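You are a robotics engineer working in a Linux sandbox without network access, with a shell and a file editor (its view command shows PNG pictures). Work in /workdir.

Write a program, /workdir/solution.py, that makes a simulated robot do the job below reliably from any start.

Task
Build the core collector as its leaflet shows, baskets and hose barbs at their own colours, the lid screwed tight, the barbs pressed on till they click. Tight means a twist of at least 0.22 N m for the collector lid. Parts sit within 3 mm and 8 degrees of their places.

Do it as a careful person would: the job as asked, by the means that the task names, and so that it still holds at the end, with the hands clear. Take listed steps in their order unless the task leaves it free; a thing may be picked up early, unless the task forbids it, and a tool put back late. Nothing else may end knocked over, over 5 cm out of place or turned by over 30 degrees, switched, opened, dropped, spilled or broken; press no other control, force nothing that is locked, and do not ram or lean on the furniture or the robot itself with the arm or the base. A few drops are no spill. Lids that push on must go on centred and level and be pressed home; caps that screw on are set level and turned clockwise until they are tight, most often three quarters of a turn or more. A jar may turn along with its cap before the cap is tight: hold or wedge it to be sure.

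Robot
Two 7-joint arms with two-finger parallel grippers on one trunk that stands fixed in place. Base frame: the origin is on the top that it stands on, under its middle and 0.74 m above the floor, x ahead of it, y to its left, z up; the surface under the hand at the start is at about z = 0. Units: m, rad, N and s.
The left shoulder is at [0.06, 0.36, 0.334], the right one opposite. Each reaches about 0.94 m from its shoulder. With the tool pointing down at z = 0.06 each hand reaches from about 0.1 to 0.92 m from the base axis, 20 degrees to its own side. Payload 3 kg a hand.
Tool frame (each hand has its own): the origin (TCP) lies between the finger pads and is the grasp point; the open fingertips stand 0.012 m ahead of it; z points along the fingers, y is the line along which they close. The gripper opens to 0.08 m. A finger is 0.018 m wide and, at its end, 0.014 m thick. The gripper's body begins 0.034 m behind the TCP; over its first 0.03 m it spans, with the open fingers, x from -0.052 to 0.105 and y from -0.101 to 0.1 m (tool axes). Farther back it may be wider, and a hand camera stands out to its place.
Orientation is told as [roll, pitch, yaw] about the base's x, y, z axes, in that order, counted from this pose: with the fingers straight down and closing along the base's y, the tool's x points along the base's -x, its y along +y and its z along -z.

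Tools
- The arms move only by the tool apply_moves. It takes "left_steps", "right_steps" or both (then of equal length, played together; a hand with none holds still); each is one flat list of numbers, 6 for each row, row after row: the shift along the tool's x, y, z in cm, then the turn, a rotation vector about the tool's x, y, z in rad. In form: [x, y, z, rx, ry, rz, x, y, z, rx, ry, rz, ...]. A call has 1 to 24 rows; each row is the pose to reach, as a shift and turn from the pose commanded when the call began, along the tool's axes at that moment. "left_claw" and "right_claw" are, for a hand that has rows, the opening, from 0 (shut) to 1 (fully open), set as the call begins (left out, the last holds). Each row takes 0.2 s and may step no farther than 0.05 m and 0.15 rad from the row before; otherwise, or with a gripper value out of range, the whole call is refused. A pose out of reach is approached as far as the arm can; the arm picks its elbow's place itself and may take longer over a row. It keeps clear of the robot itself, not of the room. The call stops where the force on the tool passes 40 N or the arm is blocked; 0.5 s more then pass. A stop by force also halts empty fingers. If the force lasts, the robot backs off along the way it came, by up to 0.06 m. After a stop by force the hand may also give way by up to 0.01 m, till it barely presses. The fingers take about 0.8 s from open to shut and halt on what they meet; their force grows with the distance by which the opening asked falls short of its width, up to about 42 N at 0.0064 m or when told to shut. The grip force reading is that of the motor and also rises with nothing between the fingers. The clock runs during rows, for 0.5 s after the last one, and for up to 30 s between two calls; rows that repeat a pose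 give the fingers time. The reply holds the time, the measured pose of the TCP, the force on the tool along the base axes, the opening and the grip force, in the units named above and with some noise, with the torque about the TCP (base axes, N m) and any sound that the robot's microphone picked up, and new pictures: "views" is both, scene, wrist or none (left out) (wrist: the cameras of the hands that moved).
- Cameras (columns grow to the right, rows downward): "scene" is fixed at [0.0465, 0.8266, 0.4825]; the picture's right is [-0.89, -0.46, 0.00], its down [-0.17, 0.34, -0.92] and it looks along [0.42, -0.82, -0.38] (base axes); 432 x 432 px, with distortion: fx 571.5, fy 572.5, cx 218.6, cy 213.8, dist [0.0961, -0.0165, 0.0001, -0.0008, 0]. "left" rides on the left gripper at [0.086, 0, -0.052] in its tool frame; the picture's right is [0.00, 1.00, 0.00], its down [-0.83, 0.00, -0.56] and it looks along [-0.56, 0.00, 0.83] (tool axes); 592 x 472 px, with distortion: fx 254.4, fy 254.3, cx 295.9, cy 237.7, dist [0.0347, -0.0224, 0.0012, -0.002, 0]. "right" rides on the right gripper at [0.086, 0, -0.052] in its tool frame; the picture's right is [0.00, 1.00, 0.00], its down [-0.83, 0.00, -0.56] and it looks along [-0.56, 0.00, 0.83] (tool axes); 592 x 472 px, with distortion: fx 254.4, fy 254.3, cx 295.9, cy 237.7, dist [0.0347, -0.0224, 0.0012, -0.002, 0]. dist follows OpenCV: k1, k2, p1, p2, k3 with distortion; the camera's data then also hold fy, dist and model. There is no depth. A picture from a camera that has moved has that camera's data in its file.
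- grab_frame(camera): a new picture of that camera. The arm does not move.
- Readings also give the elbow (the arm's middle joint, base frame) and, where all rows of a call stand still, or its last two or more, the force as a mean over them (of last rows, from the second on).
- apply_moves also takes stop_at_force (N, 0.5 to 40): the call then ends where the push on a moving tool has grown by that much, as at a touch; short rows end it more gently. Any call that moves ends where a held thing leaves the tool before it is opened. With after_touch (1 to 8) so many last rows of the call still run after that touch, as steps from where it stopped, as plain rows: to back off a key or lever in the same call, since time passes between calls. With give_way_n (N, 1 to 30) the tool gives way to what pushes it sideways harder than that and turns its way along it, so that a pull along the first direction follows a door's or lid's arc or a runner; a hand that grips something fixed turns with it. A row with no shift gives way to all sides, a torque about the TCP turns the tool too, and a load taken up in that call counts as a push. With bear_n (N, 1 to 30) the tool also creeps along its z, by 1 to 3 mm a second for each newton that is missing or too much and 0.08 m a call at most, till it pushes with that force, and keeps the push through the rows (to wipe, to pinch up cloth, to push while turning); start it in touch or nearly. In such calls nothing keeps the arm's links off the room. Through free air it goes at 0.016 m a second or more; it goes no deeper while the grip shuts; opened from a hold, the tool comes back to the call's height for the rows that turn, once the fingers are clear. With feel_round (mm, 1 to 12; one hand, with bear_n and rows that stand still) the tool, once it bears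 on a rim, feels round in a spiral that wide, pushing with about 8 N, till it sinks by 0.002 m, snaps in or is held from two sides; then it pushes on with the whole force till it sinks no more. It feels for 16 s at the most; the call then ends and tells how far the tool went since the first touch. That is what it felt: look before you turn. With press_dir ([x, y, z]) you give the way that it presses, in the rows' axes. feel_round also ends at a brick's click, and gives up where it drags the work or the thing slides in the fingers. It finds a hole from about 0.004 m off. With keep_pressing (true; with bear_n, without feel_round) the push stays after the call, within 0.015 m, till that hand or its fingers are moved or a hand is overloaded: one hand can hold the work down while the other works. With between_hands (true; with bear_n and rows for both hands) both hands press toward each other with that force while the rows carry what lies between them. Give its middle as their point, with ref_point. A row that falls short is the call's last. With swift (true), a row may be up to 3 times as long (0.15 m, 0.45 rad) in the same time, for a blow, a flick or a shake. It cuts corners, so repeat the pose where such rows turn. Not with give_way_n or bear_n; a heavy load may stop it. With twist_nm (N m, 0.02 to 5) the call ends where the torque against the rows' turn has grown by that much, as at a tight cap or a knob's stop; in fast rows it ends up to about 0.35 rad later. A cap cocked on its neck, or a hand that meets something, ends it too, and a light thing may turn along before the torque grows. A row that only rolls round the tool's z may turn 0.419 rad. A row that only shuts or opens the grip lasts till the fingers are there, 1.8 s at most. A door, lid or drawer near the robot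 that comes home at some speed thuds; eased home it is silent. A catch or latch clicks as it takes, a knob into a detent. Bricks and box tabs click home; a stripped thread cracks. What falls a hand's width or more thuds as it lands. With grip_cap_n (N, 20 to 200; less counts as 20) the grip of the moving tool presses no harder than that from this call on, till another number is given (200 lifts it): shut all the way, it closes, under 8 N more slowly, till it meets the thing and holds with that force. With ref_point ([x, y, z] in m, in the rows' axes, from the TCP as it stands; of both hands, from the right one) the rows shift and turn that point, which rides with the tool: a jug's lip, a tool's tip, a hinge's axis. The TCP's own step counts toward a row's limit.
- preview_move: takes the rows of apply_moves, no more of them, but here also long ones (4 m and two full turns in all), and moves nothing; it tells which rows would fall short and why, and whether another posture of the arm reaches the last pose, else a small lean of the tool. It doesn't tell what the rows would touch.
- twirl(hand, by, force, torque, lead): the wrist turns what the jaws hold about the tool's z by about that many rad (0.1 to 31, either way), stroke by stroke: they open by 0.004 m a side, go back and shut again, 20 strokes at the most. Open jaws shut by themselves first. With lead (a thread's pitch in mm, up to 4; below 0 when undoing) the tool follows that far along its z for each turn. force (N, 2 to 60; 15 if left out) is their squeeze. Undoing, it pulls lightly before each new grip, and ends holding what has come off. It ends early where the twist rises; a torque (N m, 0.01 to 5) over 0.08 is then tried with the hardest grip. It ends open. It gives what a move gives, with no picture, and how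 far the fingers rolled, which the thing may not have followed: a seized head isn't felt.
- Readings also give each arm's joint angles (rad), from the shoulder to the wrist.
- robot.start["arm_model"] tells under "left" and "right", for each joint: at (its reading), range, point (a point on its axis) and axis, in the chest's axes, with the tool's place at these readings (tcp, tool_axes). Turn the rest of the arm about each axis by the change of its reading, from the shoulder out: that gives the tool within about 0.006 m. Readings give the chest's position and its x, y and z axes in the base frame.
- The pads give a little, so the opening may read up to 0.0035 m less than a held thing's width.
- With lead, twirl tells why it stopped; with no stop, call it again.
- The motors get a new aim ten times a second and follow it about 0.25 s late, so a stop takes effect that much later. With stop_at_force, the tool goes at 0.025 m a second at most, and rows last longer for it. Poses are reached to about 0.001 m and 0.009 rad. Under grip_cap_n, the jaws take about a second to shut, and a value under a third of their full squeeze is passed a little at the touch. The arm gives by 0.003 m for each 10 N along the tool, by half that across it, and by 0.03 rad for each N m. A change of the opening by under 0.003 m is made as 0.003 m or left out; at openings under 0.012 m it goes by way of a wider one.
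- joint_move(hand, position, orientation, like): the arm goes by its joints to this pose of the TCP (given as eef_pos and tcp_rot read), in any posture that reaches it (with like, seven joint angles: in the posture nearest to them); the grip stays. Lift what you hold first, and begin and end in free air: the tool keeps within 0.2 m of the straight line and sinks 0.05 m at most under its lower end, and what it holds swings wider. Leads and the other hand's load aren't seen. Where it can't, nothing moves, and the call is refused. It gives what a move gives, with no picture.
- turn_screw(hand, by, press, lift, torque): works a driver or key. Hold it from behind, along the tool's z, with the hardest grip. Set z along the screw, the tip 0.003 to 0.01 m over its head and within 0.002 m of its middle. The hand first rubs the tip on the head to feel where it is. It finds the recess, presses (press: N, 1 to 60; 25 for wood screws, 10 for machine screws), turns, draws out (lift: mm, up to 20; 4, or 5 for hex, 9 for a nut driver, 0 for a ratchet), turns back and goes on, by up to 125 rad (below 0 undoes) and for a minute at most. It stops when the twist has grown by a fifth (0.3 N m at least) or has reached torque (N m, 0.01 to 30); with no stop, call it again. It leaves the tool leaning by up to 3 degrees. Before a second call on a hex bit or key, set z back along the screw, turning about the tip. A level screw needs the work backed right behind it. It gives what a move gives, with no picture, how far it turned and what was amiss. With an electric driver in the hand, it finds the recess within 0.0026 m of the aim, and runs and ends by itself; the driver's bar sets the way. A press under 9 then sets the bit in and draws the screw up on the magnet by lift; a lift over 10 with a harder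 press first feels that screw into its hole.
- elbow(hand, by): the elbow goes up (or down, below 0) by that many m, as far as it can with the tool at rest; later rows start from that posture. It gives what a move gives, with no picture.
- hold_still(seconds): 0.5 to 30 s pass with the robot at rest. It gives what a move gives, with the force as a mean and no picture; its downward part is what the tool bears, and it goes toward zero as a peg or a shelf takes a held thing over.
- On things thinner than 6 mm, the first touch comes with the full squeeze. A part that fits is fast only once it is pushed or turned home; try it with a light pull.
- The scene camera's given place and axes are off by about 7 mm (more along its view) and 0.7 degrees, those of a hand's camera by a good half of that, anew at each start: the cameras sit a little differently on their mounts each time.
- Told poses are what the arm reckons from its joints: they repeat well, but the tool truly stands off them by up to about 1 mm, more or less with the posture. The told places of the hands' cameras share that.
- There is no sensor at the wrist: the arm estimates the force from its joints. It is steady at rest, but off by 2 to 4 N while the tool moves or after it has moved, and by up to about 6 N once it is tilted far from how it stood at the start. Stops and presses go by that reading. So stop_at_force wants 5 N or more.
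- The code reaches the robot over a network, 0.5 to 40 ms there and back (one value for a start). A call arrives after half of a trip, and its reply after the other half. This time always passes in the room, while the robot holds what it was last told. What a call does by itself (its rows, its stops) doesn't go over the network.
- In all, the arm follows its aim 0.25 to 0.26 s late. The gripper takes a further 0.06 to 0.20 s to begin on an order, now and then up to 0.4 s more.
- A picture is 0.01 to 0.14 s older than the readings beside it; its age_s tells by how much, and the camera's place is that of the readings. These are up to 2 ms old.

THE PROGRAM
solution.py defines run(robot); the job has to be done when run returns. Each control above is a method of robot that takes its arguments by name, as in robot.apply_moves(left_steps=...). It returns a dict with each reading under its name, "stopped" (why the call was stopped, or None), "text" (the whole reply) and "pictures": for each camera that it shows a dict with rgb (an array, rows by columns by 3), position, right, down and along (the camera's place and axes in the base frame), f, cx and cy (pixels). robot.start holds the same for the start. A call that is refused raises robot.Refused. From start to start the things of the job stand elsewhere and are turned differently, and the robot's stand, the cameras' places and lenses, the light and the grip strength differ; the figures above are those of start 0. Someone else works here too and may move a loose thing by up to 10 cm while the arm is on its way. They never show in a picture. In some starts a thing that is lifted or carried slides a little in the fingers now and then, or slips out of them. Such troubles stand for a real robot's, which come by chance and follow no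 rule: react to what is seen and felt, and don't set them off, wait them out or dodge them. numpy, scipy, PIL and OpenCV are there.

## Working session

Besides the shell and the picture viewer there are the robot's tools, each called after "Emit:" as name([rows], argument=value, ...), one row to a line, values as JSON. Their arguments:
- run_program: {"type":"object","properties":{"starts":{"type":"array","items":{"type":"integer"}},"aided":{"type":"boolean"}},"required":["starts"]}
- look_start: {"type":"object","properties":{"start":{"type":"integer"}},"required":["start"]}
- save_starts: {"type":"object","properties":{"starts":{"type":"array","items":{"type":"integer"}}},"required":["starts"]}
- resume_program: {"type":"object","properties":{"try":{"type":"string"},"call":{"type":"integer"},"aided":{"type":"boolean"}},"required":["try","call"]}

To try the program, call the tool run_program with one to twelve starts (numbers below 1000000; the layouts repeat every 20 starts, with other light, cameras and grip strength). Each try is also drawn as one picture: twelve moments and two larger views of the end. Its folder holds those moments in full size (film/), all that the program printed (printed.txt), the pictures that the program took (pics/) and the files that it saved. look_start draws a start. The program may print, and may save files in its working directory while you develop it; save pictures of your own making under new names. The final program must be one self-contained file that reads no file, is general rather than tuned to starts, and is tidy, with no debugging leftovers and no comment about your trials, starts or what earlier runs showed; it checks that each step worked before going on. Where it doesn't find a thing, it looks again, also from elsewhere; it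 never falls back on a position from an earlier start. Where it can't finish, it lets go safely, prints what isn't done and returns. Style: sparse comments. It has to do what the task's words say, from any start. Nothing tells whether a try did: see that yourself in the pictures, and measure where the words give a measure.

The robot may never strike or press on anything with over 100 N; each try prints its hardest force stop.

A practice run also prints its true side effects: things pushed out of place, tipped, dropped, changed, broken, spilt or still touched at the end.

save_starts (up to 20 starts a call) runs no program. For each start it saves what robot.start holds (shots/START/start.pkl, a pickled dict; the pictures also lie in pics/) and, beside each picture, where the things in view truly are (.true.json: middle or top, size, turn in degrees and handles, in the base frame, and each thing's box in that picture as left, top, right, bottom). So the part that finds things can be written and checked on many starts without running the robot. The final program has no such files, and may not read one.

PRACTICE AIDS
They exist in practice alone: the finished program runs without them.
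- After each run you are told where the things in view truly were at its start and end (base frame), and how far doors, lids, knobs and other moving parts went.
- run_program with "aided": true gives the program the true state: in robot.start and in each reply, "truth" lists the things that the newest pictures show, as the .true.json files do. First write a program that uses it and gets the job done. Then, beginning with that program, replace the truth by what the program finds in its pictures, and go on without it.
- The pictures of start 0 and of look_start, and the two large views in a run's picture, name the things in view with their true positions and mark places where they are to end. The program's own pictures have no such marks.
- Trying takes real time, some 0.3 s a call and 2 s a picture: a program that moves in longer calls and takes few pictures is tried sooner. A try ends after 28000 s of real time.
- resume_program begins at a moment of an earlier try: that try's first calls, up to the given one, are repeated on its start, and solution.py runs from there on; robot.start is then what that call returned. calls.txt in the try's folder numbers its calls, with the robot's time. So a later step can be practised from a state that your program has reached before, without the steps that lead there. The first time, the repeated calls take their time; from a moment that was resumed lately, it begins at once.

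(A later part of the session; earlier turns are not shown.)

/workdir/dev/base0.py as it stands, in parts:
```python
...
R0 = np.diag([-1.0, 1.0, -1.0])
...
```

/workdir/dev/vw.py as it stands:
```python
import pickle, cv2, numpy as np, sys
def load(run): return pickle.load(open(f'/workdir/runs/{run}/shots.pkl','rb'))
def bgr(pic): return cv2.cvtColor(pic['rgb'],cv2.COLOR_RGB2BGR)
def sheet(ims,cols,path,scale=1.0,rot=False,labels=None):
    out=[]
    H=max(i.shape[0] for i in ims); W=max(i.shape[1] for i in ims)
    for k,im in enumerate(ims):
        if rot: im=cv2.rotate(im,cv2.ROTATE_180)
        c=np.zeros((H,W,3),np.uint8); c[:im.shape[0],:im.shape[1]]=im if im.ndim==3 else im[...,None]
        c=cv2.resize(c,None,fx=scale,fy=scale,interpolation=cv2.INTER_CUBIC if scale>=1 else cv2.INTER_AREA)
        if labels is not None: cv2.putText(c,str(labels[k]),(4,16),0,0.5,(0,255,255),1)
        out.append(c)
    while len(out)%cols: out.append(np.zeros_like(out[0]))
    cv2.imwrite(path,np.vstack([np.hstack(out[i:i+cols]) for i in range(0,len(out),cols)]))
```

View /workdir/v/a.png

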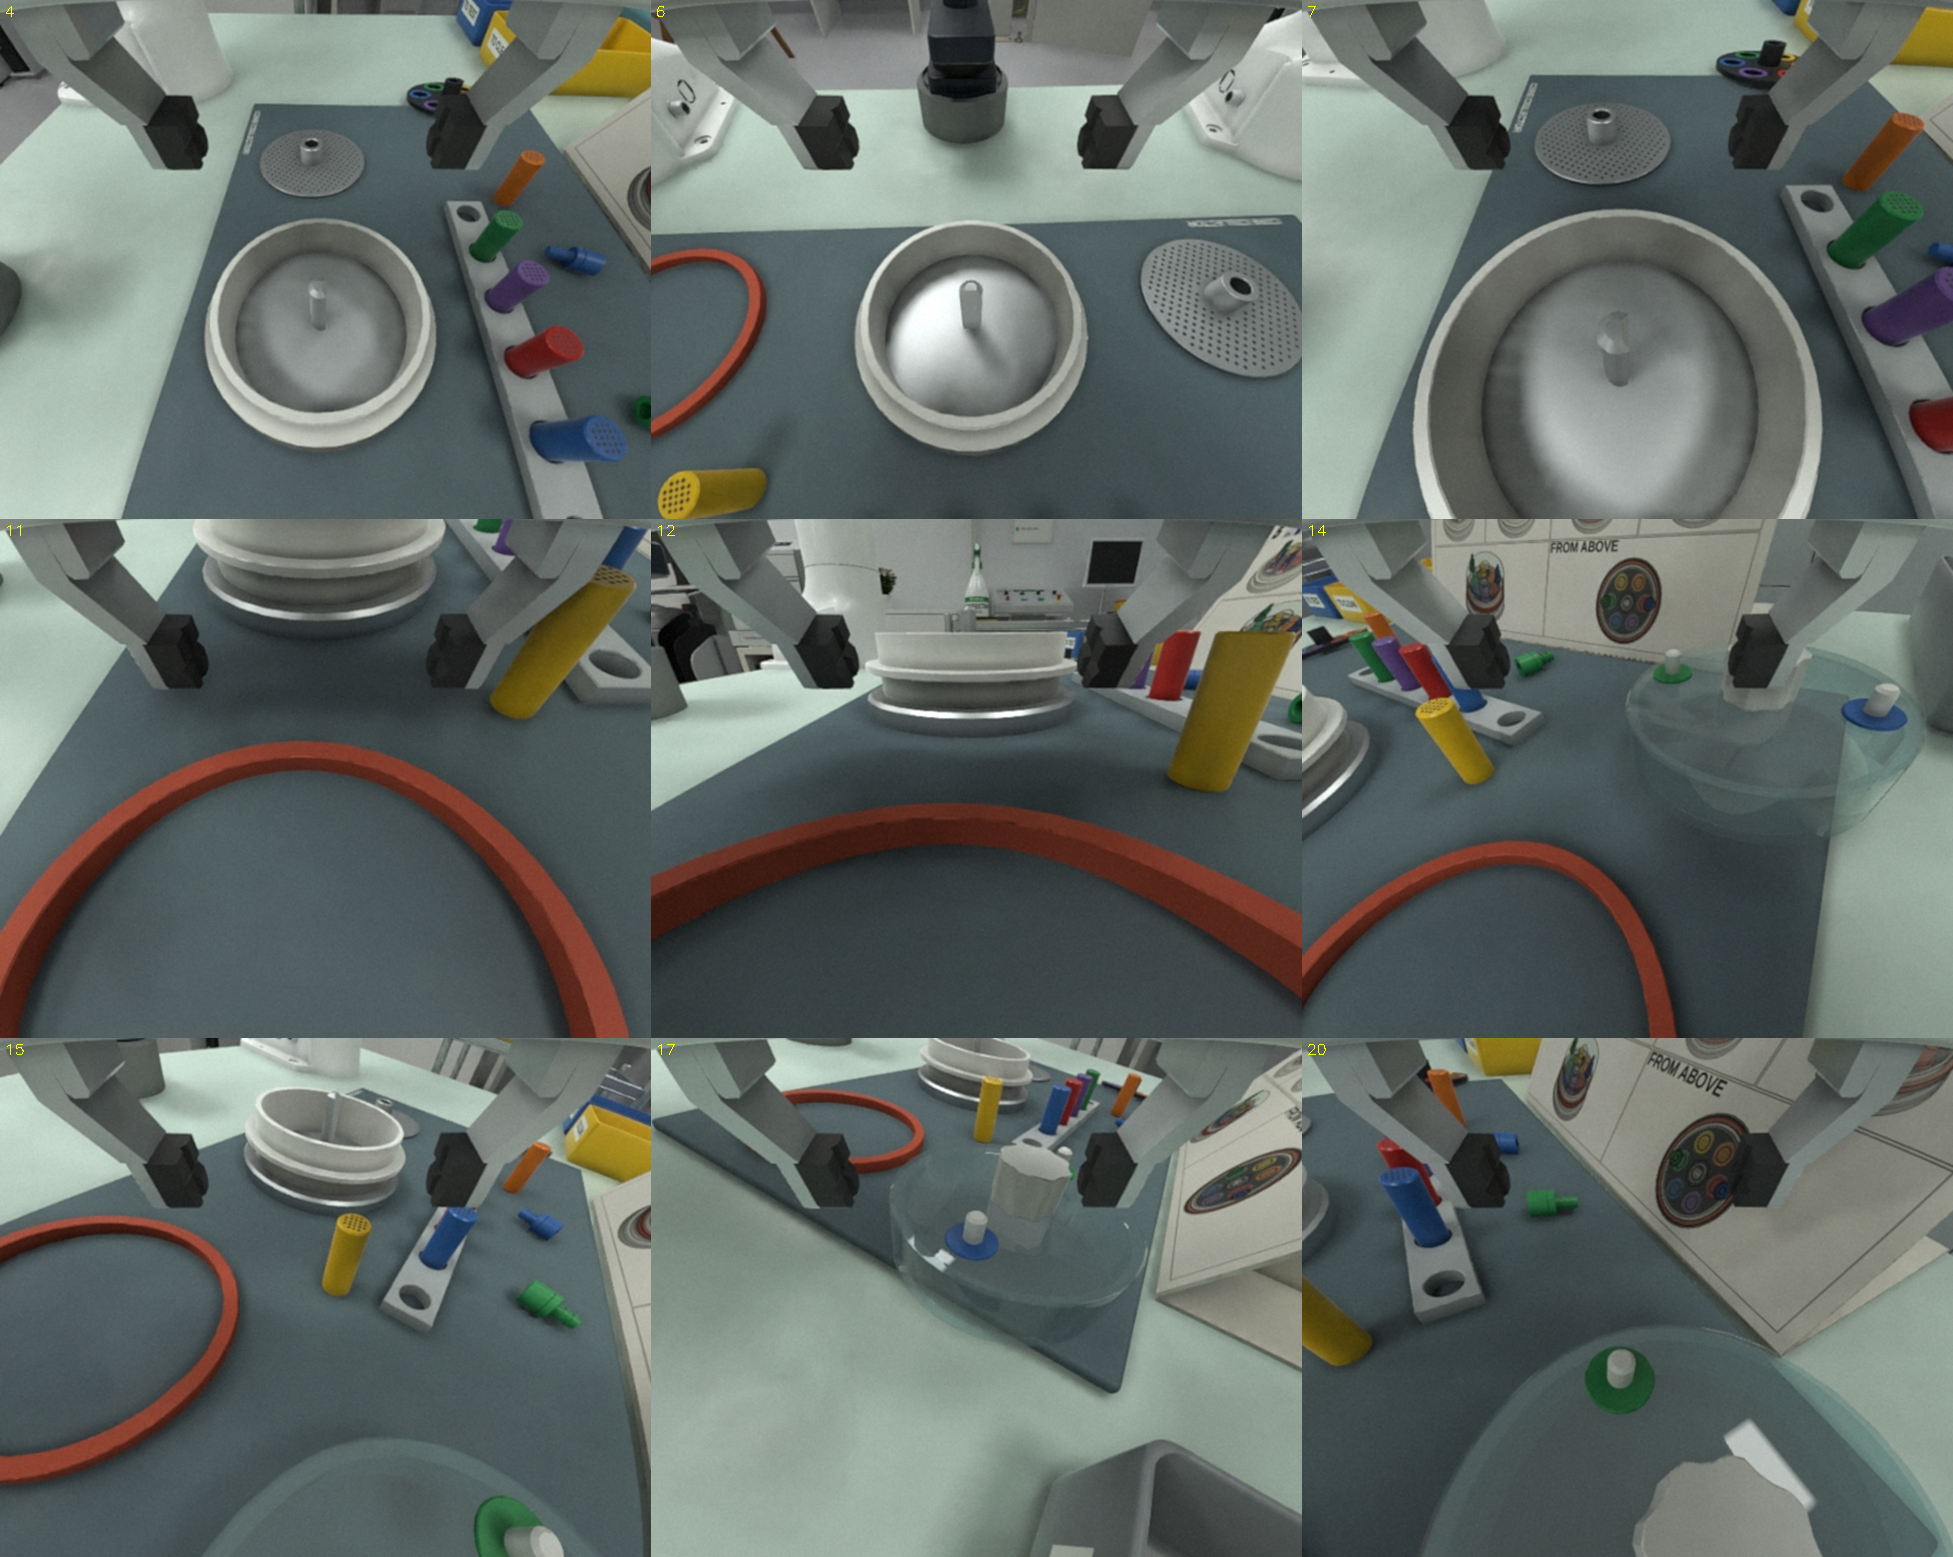

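View /workdir/v/b.png

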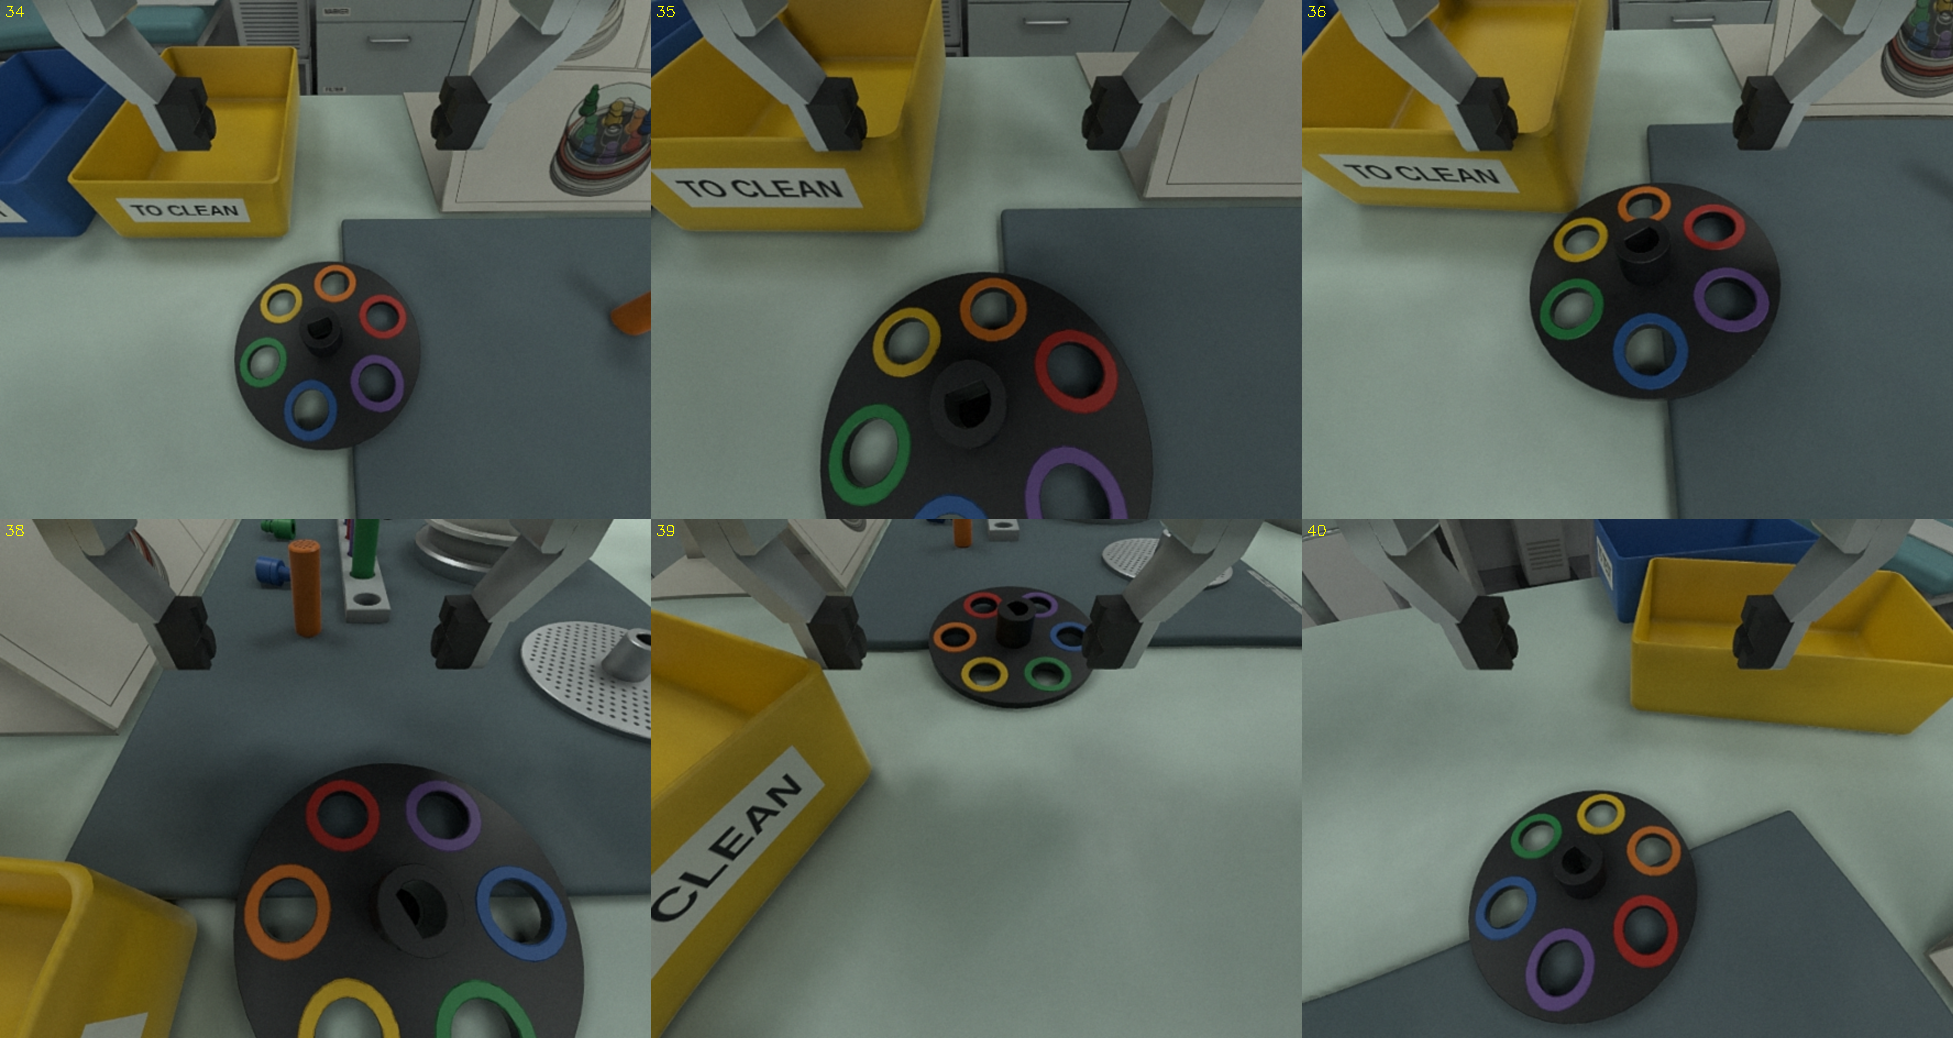

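```bash
cd /workdir; cat > dev/ba.py <<'EOF'
import sys; sys.path.insert(0,'/workdir/dev')
from vw import *
from scipy.optimize import least_squares
from scipy.spatial.transform import Rotation as Rot
class Cam:
    def __init__(s,pic,cal=np.zeros(6)):
        s.pic=pic
        s.R0=np.array([pic['right'],pic['down'],pic['along']]).T
        u,_,vt=np.linalg.svd(s.R0); s.R0=u@vt
        s.p0=np.array(pic['position'],float)
        s.K=np.array([[pic['f'],0,pic['cx']],[0,pic['fy'],pic['cy']],[0,0,1]]); s.d=np.array(pic['dist'],float)
        s.set(cal)
    def set(s,cal):
        s.R=s.R0@Rot.from_rotvec(cal[3:6]).as_matrix(); s.p=s.p0+s.R0@cal[:3]
    def proj(s,P):
        Q=(np.asarray(P,float)-s.p)@s.R
        x,y=Q[...,0]/Q[...,2],Q[...,1]/Q[...,2]; r2=x*x+y*y
        k1,k2,p1,p2,k3=s.d
        g=1+r2*(k1+r2*(k2+r2*k3))
        return np.stack([s.K[0,0]*(x*g+2*p1*x*y+p2*(r2+2*x*x))+s.K[0,2], s.K[1,1]*(y*g+p1*(r2+2*y*y)+2*p2*x*y)+s.K[1,2]],-1)
    def norm(s,uv):
        n=cv2.undistortPointsIter(np.asarray(uv,float).reshape(-1,1,2),s.K,s.d,None,None,(3,30,1e-9)).reshape(-1,2)
        return np.c_[n,np.ones(len(n))]
    def ray(s,uv):
        d=s.norm(uv)@s.R.T; return d/np.linalg.norm(d,axis=1)[:,None]
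    def on(s,uv,z):
        d=s.ray(uv); return s.p+d*((z-s.p[2])/d[:,2])[:,None]
def calibrate(pics,verbose=True):
    sift=cv2.SIFT_create(contrastThreshold=0.015,enable_precise_upscale=True)
    cams=[Cam(p) for p in pics]; F=[]
    for p in pics:
        g=cv2.cvtColor(p['rgb'],cv2.COLOR_RGB2GRAY)
        m=np.full(g.shape,255,np.uint8); m[305:,:245]=0; m[305:,350:]=0; m[430:]=0
        k,d=sift.detectAndCompute(g,m); F.append((np.array([x.pt for x in k]),d))
    bf=cv2.BFMatcher(); M=[]
    for i in range(len(pics)):
        for j in range(i):
            if np.linalg.norm(cams[i].p-cams[j].p)<0.02: continue
            mm=[a for a,b in bf.knnMatch(F[i][1],F[j][1],k=2) if a.distance<0.7*b.distance]
            if len(mm)<6: continue
            a=cams[i].norm(F[i][0][[m.queryIdx for m in mm]]); b=cams[j].norm(F[j][0][[m.trainIdx for m in mm]])
            M.append((i,j,a/np.linalg.norm(a,axis=1)[:,None],b/np.linalg.norm(b,axis=1)[:,None]))
    def res(c):
        for k in cams: k.set(c)
        out=[]
        for i,j,a,b in M:
            da,db=a@cams[i].R.T,b@cams[j].R.T; t=cams[j].p-cams[i].p; t=t/np.linalg.norm(t)
            na,nb=np.cross(t,da),np.cross(t,db)
            out.append(254*np.sum(na*db,1)/np.sqrt(np.sum(na*na,1)+np.sum(nb*nb,1)))
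        return np.concatenate(out)
    c=np.zeros(6)
    for fs in (5,2,0.7,0.4):
        r=least_squares(res,c,loss='cauchy',f_scale=fs,x_scale=[1e-3]*3+[3e-3]*3); c=r.x
    e=res(c); J=r.jac
    if verbose: print('n',len(e),'inl',np.mean(abs(e)<1),'med',np.median(abs(e)),'cal mm',np.round(c[:3]*1e3,2),'deg',np.round(np.degrees(c[3:]),3),'sd',np.round(0.3*np.sqrt(np.diag(np.linalg.inv(J.T@J)))*np.r_[[1e3]*3,[57.3]*3],3))
    return c
if __name__=='__main__':
    s=load('003_start0')
    R=[x[2] for x in s if x[1]=='right' and x[0]!='fing']
    c=calibrate(R); calibrate(R[:13]); calibrate(R[13:]); calibrate(R[2:7])
    s2=load('002_start0'); calibrate([x[1]['pictures']['right'] for x in s2])
    c=calibrate(R+[x[1]['pictures']['right'] for x in s2])
    cl=calibrate([x[2] for x in s[33:47] ])
    np.save('dev/cal0.npy',np.array([c,cl]))
EOF
python3 dev/ba.py
```

```text
n 3993 inl 0.1490107688454796 med 27.977664037576677 cal mm [-2.12  0.55 -0.12] deg [-0.285 -0.34   0.215] sd [0.098 0.267 0.283 0.033 0.027 0.02 ]
n 987 inl 0.20466058763931105 med 13.250637981357567 cal mm [4.49 8.26 2.13] deg [ 1.67  -1.301  0.278] sd [0.147 0.323 0.451 0.042 0.044 0.035]
n 1109 inl 0.21009918845807032 med 19.57823379578855 cal mm [-2.15 -0.25  1.08] deg [-0.187 -0.345  0.227] sd [0.155 0.552 0.777 0.065 0.054 0.04 ]
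n 179 inl 0.16759776536312848 med 9.556703113892558 cal mm [ 3.59215255e+07 -1.48319321e+09  2.17115473e+09] deg [  4.117 -33.554  44.961] sd [3.85275064e+10 1.59083692e+12 2.32872613e+12 3.02000000e-01
 7.48000000e-01 1.46400000e+00]
n 9929 inl 0.7582838150871185 med 0.2373054463650572 cal mm [163.94   2.79  -2.54] deg [ 0.037 -0.345  0.131] sd [1.2006e+01 7.0800e-01 2.3900e-01 1.5000e-02 9.0000e-03 3.0000e-03]
n 23584 inl 0.4215993894165536 med 6.5142439093647235 cal mm [-2.3   1.25 -0.09] deg [-0.058 -0.31   0.134] sd [0.039 0.119 0.093 0.008 0.007 0.002]
n 1196 inl 0.11622073578595318 med 30.098145738461827 cal mm [ -5.05 -18.76  11.26] deg [-0.924  0.984 -0.172] sd [0.126 1.385 1.999 0.045 0.04  0.055]
```

```bash
cd /workdir; cat > dev/m1.py <<'EOF'
from ba import *
from scipy.ndimage import map_coordinates
def circ(c,r,z,n=120,a0=0,a1=2*np.pi):
    a=np.linspace(a0,a1,n,endpoint=False)
    return np.c_[c[0]+r*np.cos(a),c[1]+r*np.sin(a),np.full(n,z)]
def overlay(cam,curves,box=None,k=4,dots=False):
    im=bgr(cam.pic)
    if box is None:
        u=np.vstack([cam.proj(c) for c in curves]); box=[max(0,int(u[:,0].min())-12),max(0,int(u[:,1].min())-12),min(592,int(u[:,0].max())+12),min(472,int(u[:,1].max())+12)]
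    x0,y0,x1,y1=box
    c=cv2.resize(im[y0:y1,x0:x1],None,fx=k,fy=k,interpolation=cv2.INTER_CUBIC)
    cols=[(0,0,255),(0,255,0),(255,0,0),(0,255,255),(255,0,255),(255,255,0),(0,128,255)]
    for i,cv in enumerate(curves):
        for u in (cam.proj(cv)-[x0,y0]+0.5)*k-0.5:
            if abs(u).max()<1e4: cv2.circle(c,(int(round(u[0])),int(round(u[1]))),1,cols[i%7],-1)
    return cv2.rotate(c,cv2.ROTATE_180)
if __name__=='__main__':
    s=load('003_start0'); cal=np.r_[-2.3e-3,1.25e-3,-0.09e-3,np.radians([-0.058,-0.31,0.134])]
    c=(0.27,0)
    cur=[circ(c,.058,.056),circ(c,.054,.056),circ(c,.066,.040),circ(c,.066,.036),circ(c,.068,.018),circ(c,.068,.008),circ(c,.005,.068,20)]
    ims=[overlay(Cam(s[i][2],cal),cur,k=k) for i,k in ((12,4),(2,4),(11,4),(8,3))]
    sheet(ims,2,'/workdir/v/a.png')
EOF
cd dev && python3 m1.py
```

```text
(no output)
```

View /workdir/v/a.png

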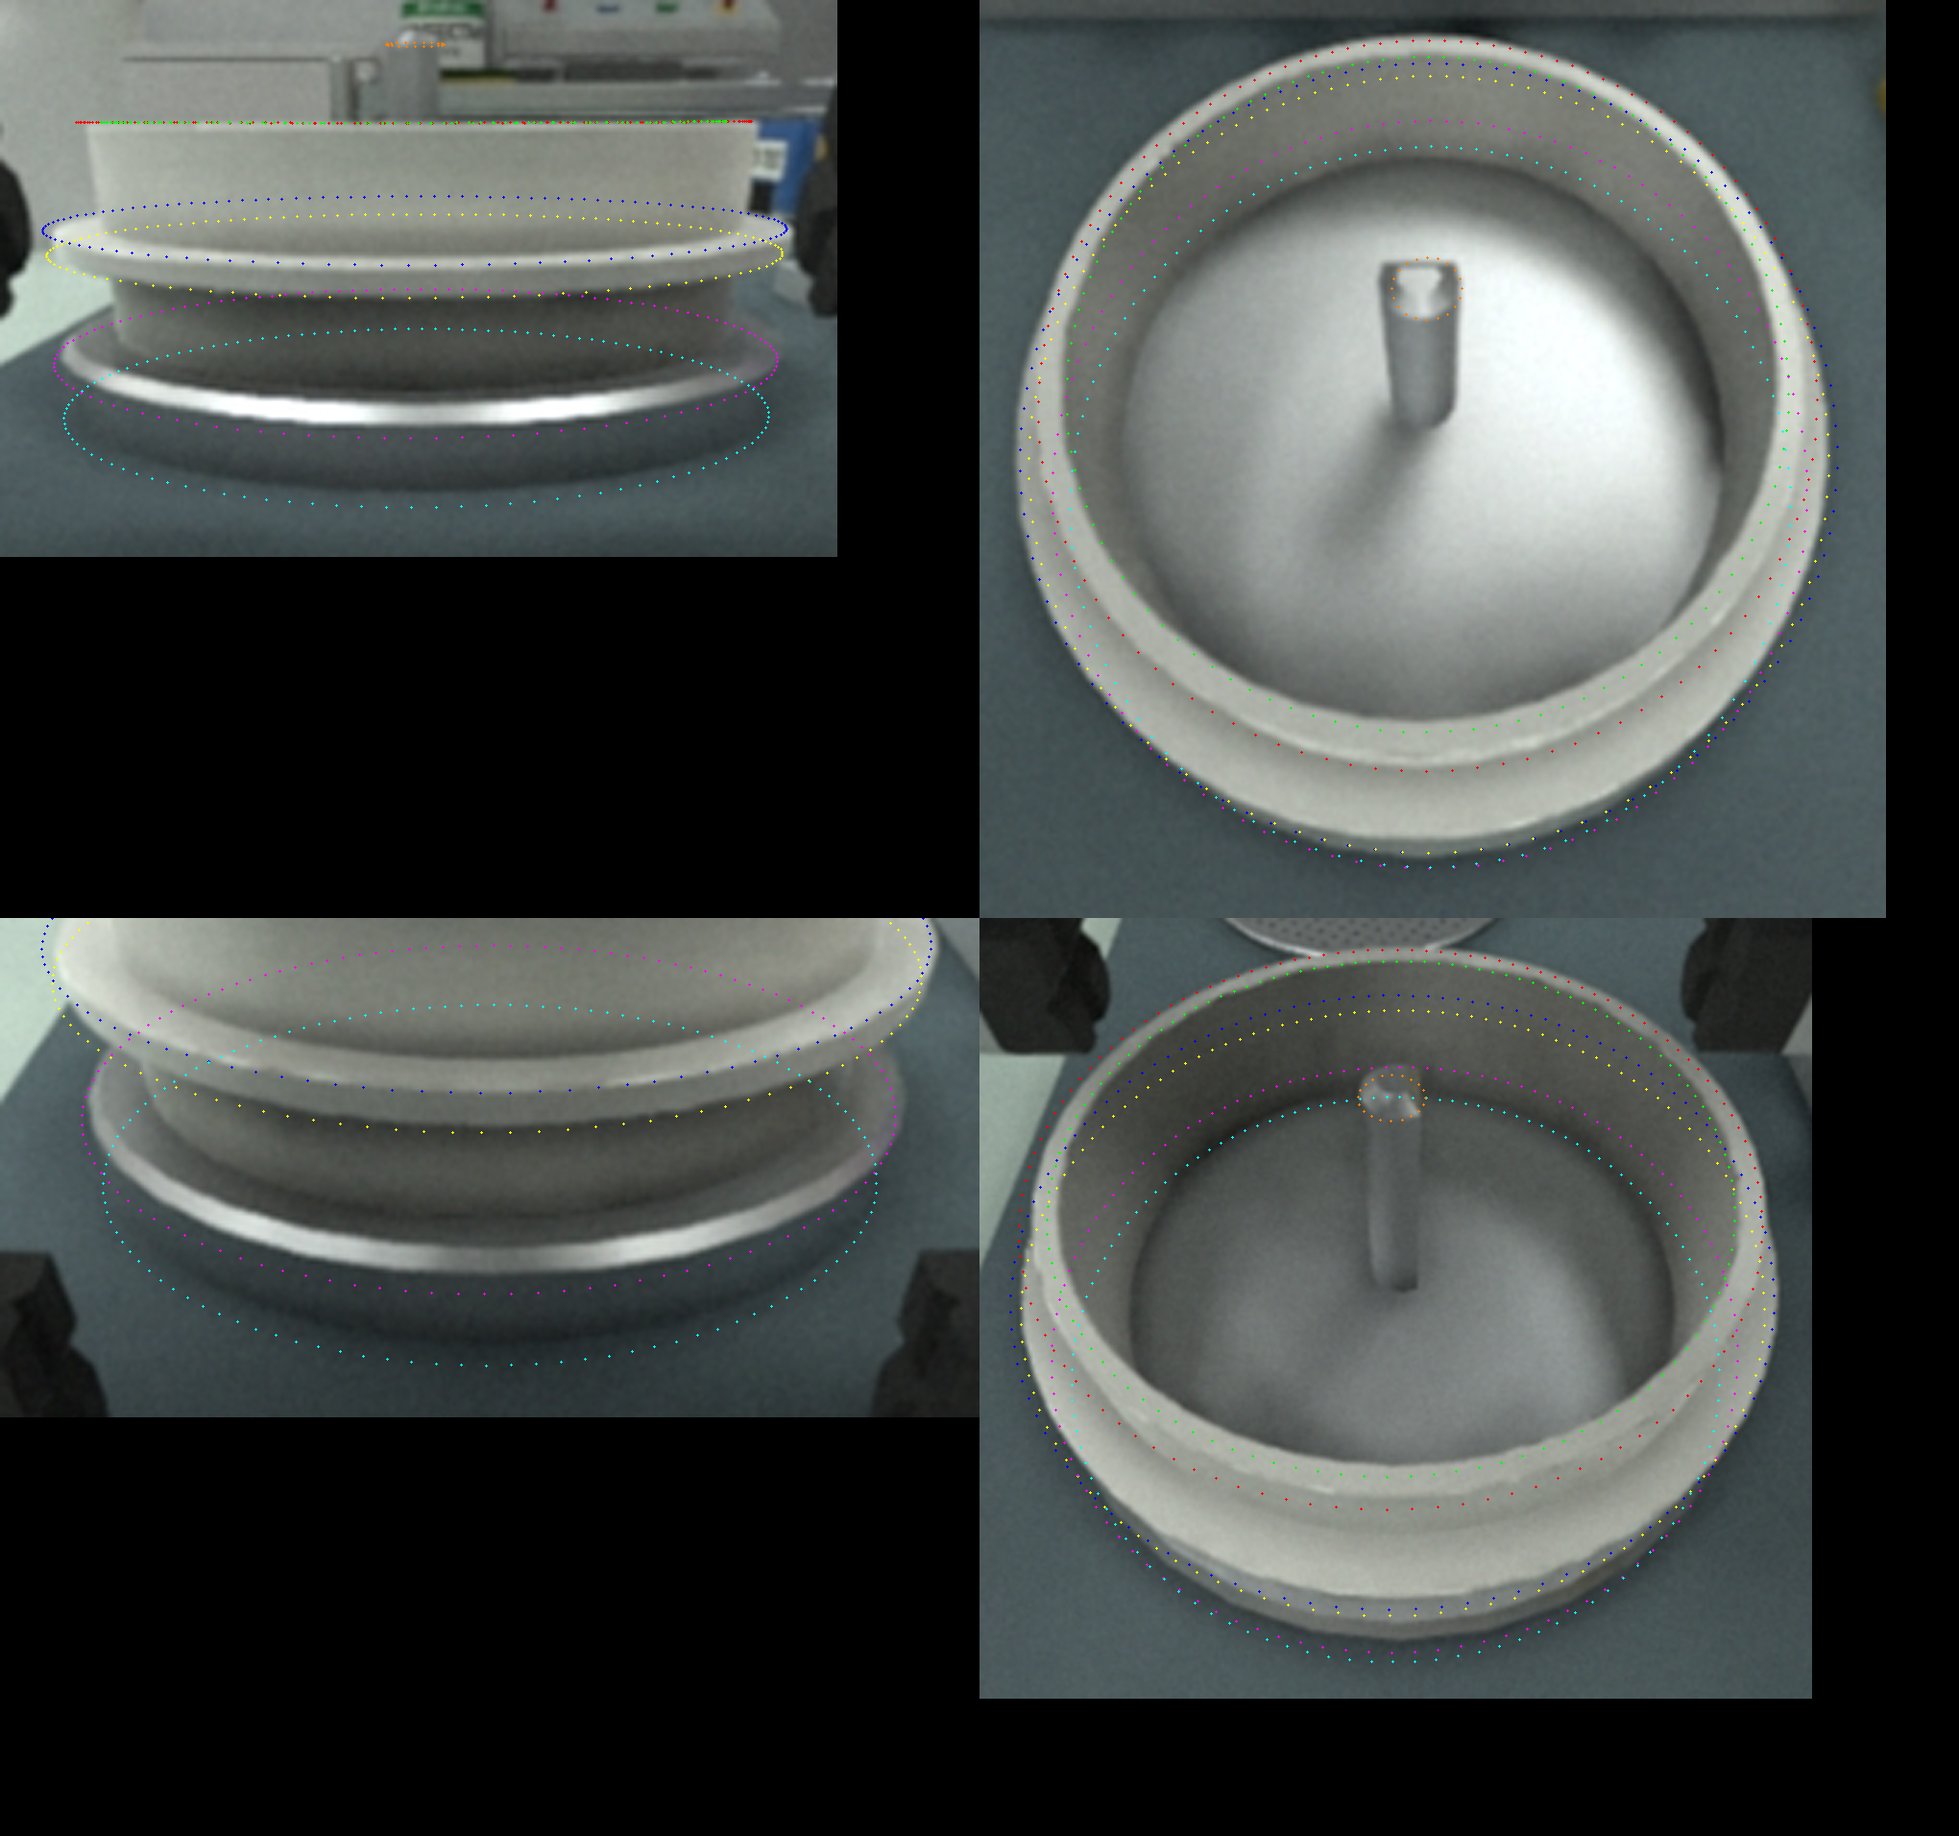

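```bash
cd /workdir/dev; cat > m2.py <<'EOF'
from m1 import *
def search(img,u,n,reach,sign):
    t=np.arange(-reach-1,reach+1.01,0.5)
    xy=u[:,None]+t[None,:,None]*n[:,None]
    v=map_coordinates(img,[xy[...,1],xy[...,0]],order=1,mode='nearest')
    g=v[:,2:]-v[:,:-2]; t=t[1:-1]
    g=np.where(sign[:,None]==0,abs(g),g*sign[:,None])
    k=np.argmax((g*np.exp(-0.5*(t/reach)**2))[:,1:-1],1)+1
    i=np.arange(len(u))
    a,b,c=g[i,k-1],g[i,k],g[i,k+1]
    ok=(b>=a)&(b>=c)
    d=0.25*(a-c)/np.minimum(a-2*b+c,-1e-9)
    return t[k]+np.clip(d,-.5,.5),np.where(ok,b,0)
def inside(u): return (u[:,0]>4)&(u[:,0]<587)&(u[:,1]>4)&(u[:,1]<425)&~((u[:,1]>305)&((u[:,0]<235)|(u[:,0]>375)))
def hit_r(cam,P,z,c):
    d=P-cam.p; Q=cam.p+d*((z-cam.p[2])/d[:,2])[:,None]; return np.hypot(Q[:,0]-c[0],Q[:,1]-c[1])
def run(pics,x0,free,names):
    cams=[Cam(p) for p in pics]
    G=[cv2.GaussianBlur(cv2.cvtColor(p['rgb'],cv2.COLOR_RGB2GRAY).astype(np.float32),(0,0),0.6) for p in pics]
    x=x0.copy(); N=180; a=np.linspace(0,2*np.pi,N,endpoint=False); E=np.c_[np.cos(a),np.sin(a),0*a]
    def pts(x,k):
        r,z=[(x[8],x[10]),(x[9],x[10]),(x[11],x[12])][k]
        return np.r_[x[6:8],z]+r*E
    for reach in (6,4,3,2,2,1.5):
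        obs=[]
        for ci,cam in enumerate(cams):
            cam.set(x[:6]); c=x[6:8]
            for k in range(3):
                P=pts(x,k); u=cam.proj(P); T=cam.proj(P+1e-4*np.c_[-E[:,1],E[:,0],0*a])-u
                n=np.c_[T[:,1],-T[:,0]]; n/=np.linalg.norm(n,axis=1)[:,None]; n*=np.sign(np.sum(n*(cam.proj(P+1e-4*E)-u),1))[:,None]
                far=np.sum((P-cam.p)*E,1)
                if k==0: vis=np.ones(N,bool); sg=np.where(far>0.02,1,0)
                if k==1: vis=hit_r(cam,P,x[12],c)>x[11]+0.001; vis&=far>0; sg=-np.ones(N)
                if k==2: vis=(hit_r(cam,P,x[10],c)>x[9]+0.001)&((far>0)|(far<-0.03)); sg=-np.ones(N)
                vis&=inside(u)
                if vis.sum()<3: continue
                d,s=search(G[ci],u[vis],n[vis],reach,sg[vis]); ok=s>5
                idx=np.nonzero(vis)[0][ok]
                obs.append((ci,k,idx,u[idx]+d[ok,None]*n[idx],n[idx]))
        def res(y):
            xx=x.copy(); xx[free]=y
            for cam in cams: cam.set(xx[:6])
            return np.concatenate([np.sum((cams[ci].proj(pts(xx,k)[idx])-q)*n,1) for ci,k,idx,q,n in obs])
        r=least_squares(res,x[free],loss='cauchy',f_scale=max(0.3,reach/6),x_scale=1e-3); x[free]=r.x
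    e=res(x[free]); sd=0.3*np.sqrt(np.diag(np.linalg.inv(r.jac.T@r.jac)))
    print('med',np.median(abs(e)),len(e)); print(' '.join(f'{names[i]}={x[i]*1e3:.2f}({s*1e3:.2f})' for i,s in zip(free,sd)))
    o=0
    for ci,k,idx,q,n in obs:
        print((ci,k,len(idx),round(float(np.median(e[o:o+len(idx)])),2),round(float(np.median(abs(e[o:o+len(idx)]))),2)),end=' '); o+=len(idx)
    print()
    return x
if __name__=='__main__':
    s=load('003_start0'); s2=load('002_start0')
    pics=[s[i][2] for i in (0,1,2,3,4,5,6,7,8,9,10)]+[s2[i][1]['pictures']['right'] for i in (8,9,10,13)]
    x=np.r_[-2.3e-3,1.25e-3,-0.09e-3,np.radians([-0.058,-0.31,0.134]),0.27,0,.054,.0575,.056,.066,.040]
    names='tx ty tz rx ry rz cx cy rin rout zrim rfl zfl'.split()
    x=run(pics,x,list(range(13)),names)
    np.save('cupfit.npy',x)
    x2=run(pics[2:7],x,list(range(8)),names)
    x2=run([pics[i] for i in(0,2,4)],x,list(range(8)),names)
    ms=[]
    for sh in s:
        cam=Cam(sh[2]); last=sh[3]; Rt=Rot.from_euler('xyz',last[sh[1]+'_tcp_rot']).as_matrix()@np.diag([-1,1,-1])
        ms.append(np.r_[Rt.T@(cam.p0-last[sh[1]+'_eef_pos']),Rot.from_matrix(Rt.T@cam.R0).as_rotvec()])
    ms=np.array(ms); print(ms.mean(0),ms.std(0),Rot.from_rotvec(ms.mean(0)[3:]).as_matrix())
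EOF
python3 m2.py
```

```text
med 0.14885951959563723 3480
tx=-2.28(0.02) ty=-15.53(1.64) tz=23.98(2.43) rx=-2.47(0.10) ry=-4.95(0.11) rz=3.04(0.14) cx=271.38(0.01) cy=1.42(0.01) rin=54.02(0.01) rout=58.10(0.02) zrim=26.29(2.93) rfl=66.22(0.02) zfl=9.58(2.93)
(0, 0, 150, 0.05, 0.07) (0, 1, 15, -0.08, 0.08) (0, 2, 77, -0.06, 0.12) (1, 0, 136, 0.12, 0.16) (1, 2, 78, 0.01, 0.14) (2, 0, 125, -0.07, 0.16) (2, 1, 64, 0.02, 0.09) (2, 2, 66, 0.07, 0.17) (3, 0, 127, -0.07, 0.24) (3, 1, 63, 0.13, 0.13) (3, 2, 70, -0.15, 0.15) (4, 0, 136, 0.04, 0.15) (4, 1, 59, 0.12, 0.14) (4, 2, 66, 0.14, 0.18) (5, 0, 148, 0.01, 0.11) (5, 1, 61, 0.14, 0.14) (5, 2, 76, 0.0, 0.17) (6, 0, 141, 0.01, 0.11) (6, 1, 68, 0.07, 0.08) (6, 2, 80, -0.01, 0.12) (7, 0, 71, -0.11, 0.37) (7, 1, 74, -0.23, 0.39) (8, 0, 115, 0.02, 0.23) (8, 1, 57, -0.01, 0.11) (8, 2, 34, -0.0, 0.41) (9, 0, 94, -0.05, 0.14) (9, 1, 95, -0.11, 0.12) (10, 0, 141, 0.11, 0.19) (10, 1, 84, -0.05, 0.08) (10, 2, 46, -0.11, 0.13) (11, 0, 150, 0.06, 0.09) (11, 2, 135, -0.02, 0.1) (12, 0, 139, -0.1, 0.19) (12, 1, 50, -0.45, 0.45) (12, 2, 42, 0.06, 0.19) (13, 0, 96, -0.1, 0.49) (13, 1, 46, -0.57, 0.57) (13, 2, 29, -0.23, 0.46) (14, 0, 91, 0.09, 0.37) (14, 1, 64, 0.37, 0.38) (14, 2, 21, 0.19, 0.19) 
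med 0.12028421868497081 1375
tx=-6.31(2.00) ty=-15.22(0.20) tz=24.10(0.10) rx=-2.27(0.68) ry=28.92(17.06) rz=-42.90(25.09) cx=271.31(0.02) cy=1.42(0.01)
(0, 0, 137, -0.07, 0.17) (0, 1, 66, -0.03, 0.09) (0, 2, 59, 0.09, 0.14) (1, 0, 130, -0.08, 0.18) (1, 1, 68, 0.05, 0.07) (1, 2, 71, -0.06, 0.14) (2, 0, 136, 0.03, 0.16) (2, 1, 67, 0.03, 0.06) (2, 2, 68, 0.17, 0.34) (3, 0, 140, -0.02, 0.12) (3, 1, 64, 0.07, 0.09) (3, 2, 78, 0.0, 0.13) (4, 0, 142, -0.04, 0.11) (4, 1, 74, 0.04, 0.11) (4, 2, 75, -0.07, 0.14) 
med 0.10353133460512585 794
tx=-2.04(0.16) ty=-15.52(0.16) tz=23.85(0.03) rx=-2.37(0.91) ry=-5.32(1.08) rz=2.28(1.01) cx=271.28(0.02) cy=1.46(0.02)
(0, 0, 153, 0.04, 0.07) (0, 1, 15, -0.08, 0.08) (0, 2, 82, -0.11, 0.14) (1, 0, 128, -0.08, 0.14) (1, 1, 71, -0.03, 0.07) (1, 2, 72, 0.05, 0.12) (2, 0, 140, -0.02, 0.1) (2, 1, 58, 0.13, 0.13) (2, 2, 75, 0.01, 0.13) 
[ 8.56969061e-02  2.14521181e-05 -5.21159211e-02 -4.67509585e-01
 -4.68110638e-01  1.51952960e+00] [0.0007382  0.00081155 0.00046442 0.00113119 0.00101348 0.00067346] [[ 4.84729025e-05 -8.26877178e-01 -5.62382547e-01]
 [ 9.99999915e-01  2.70904779e-04 -3.12122205e-04]
 [ 4.10438848e-04 -5.62382484e-01  8.26877121e-01]]
```

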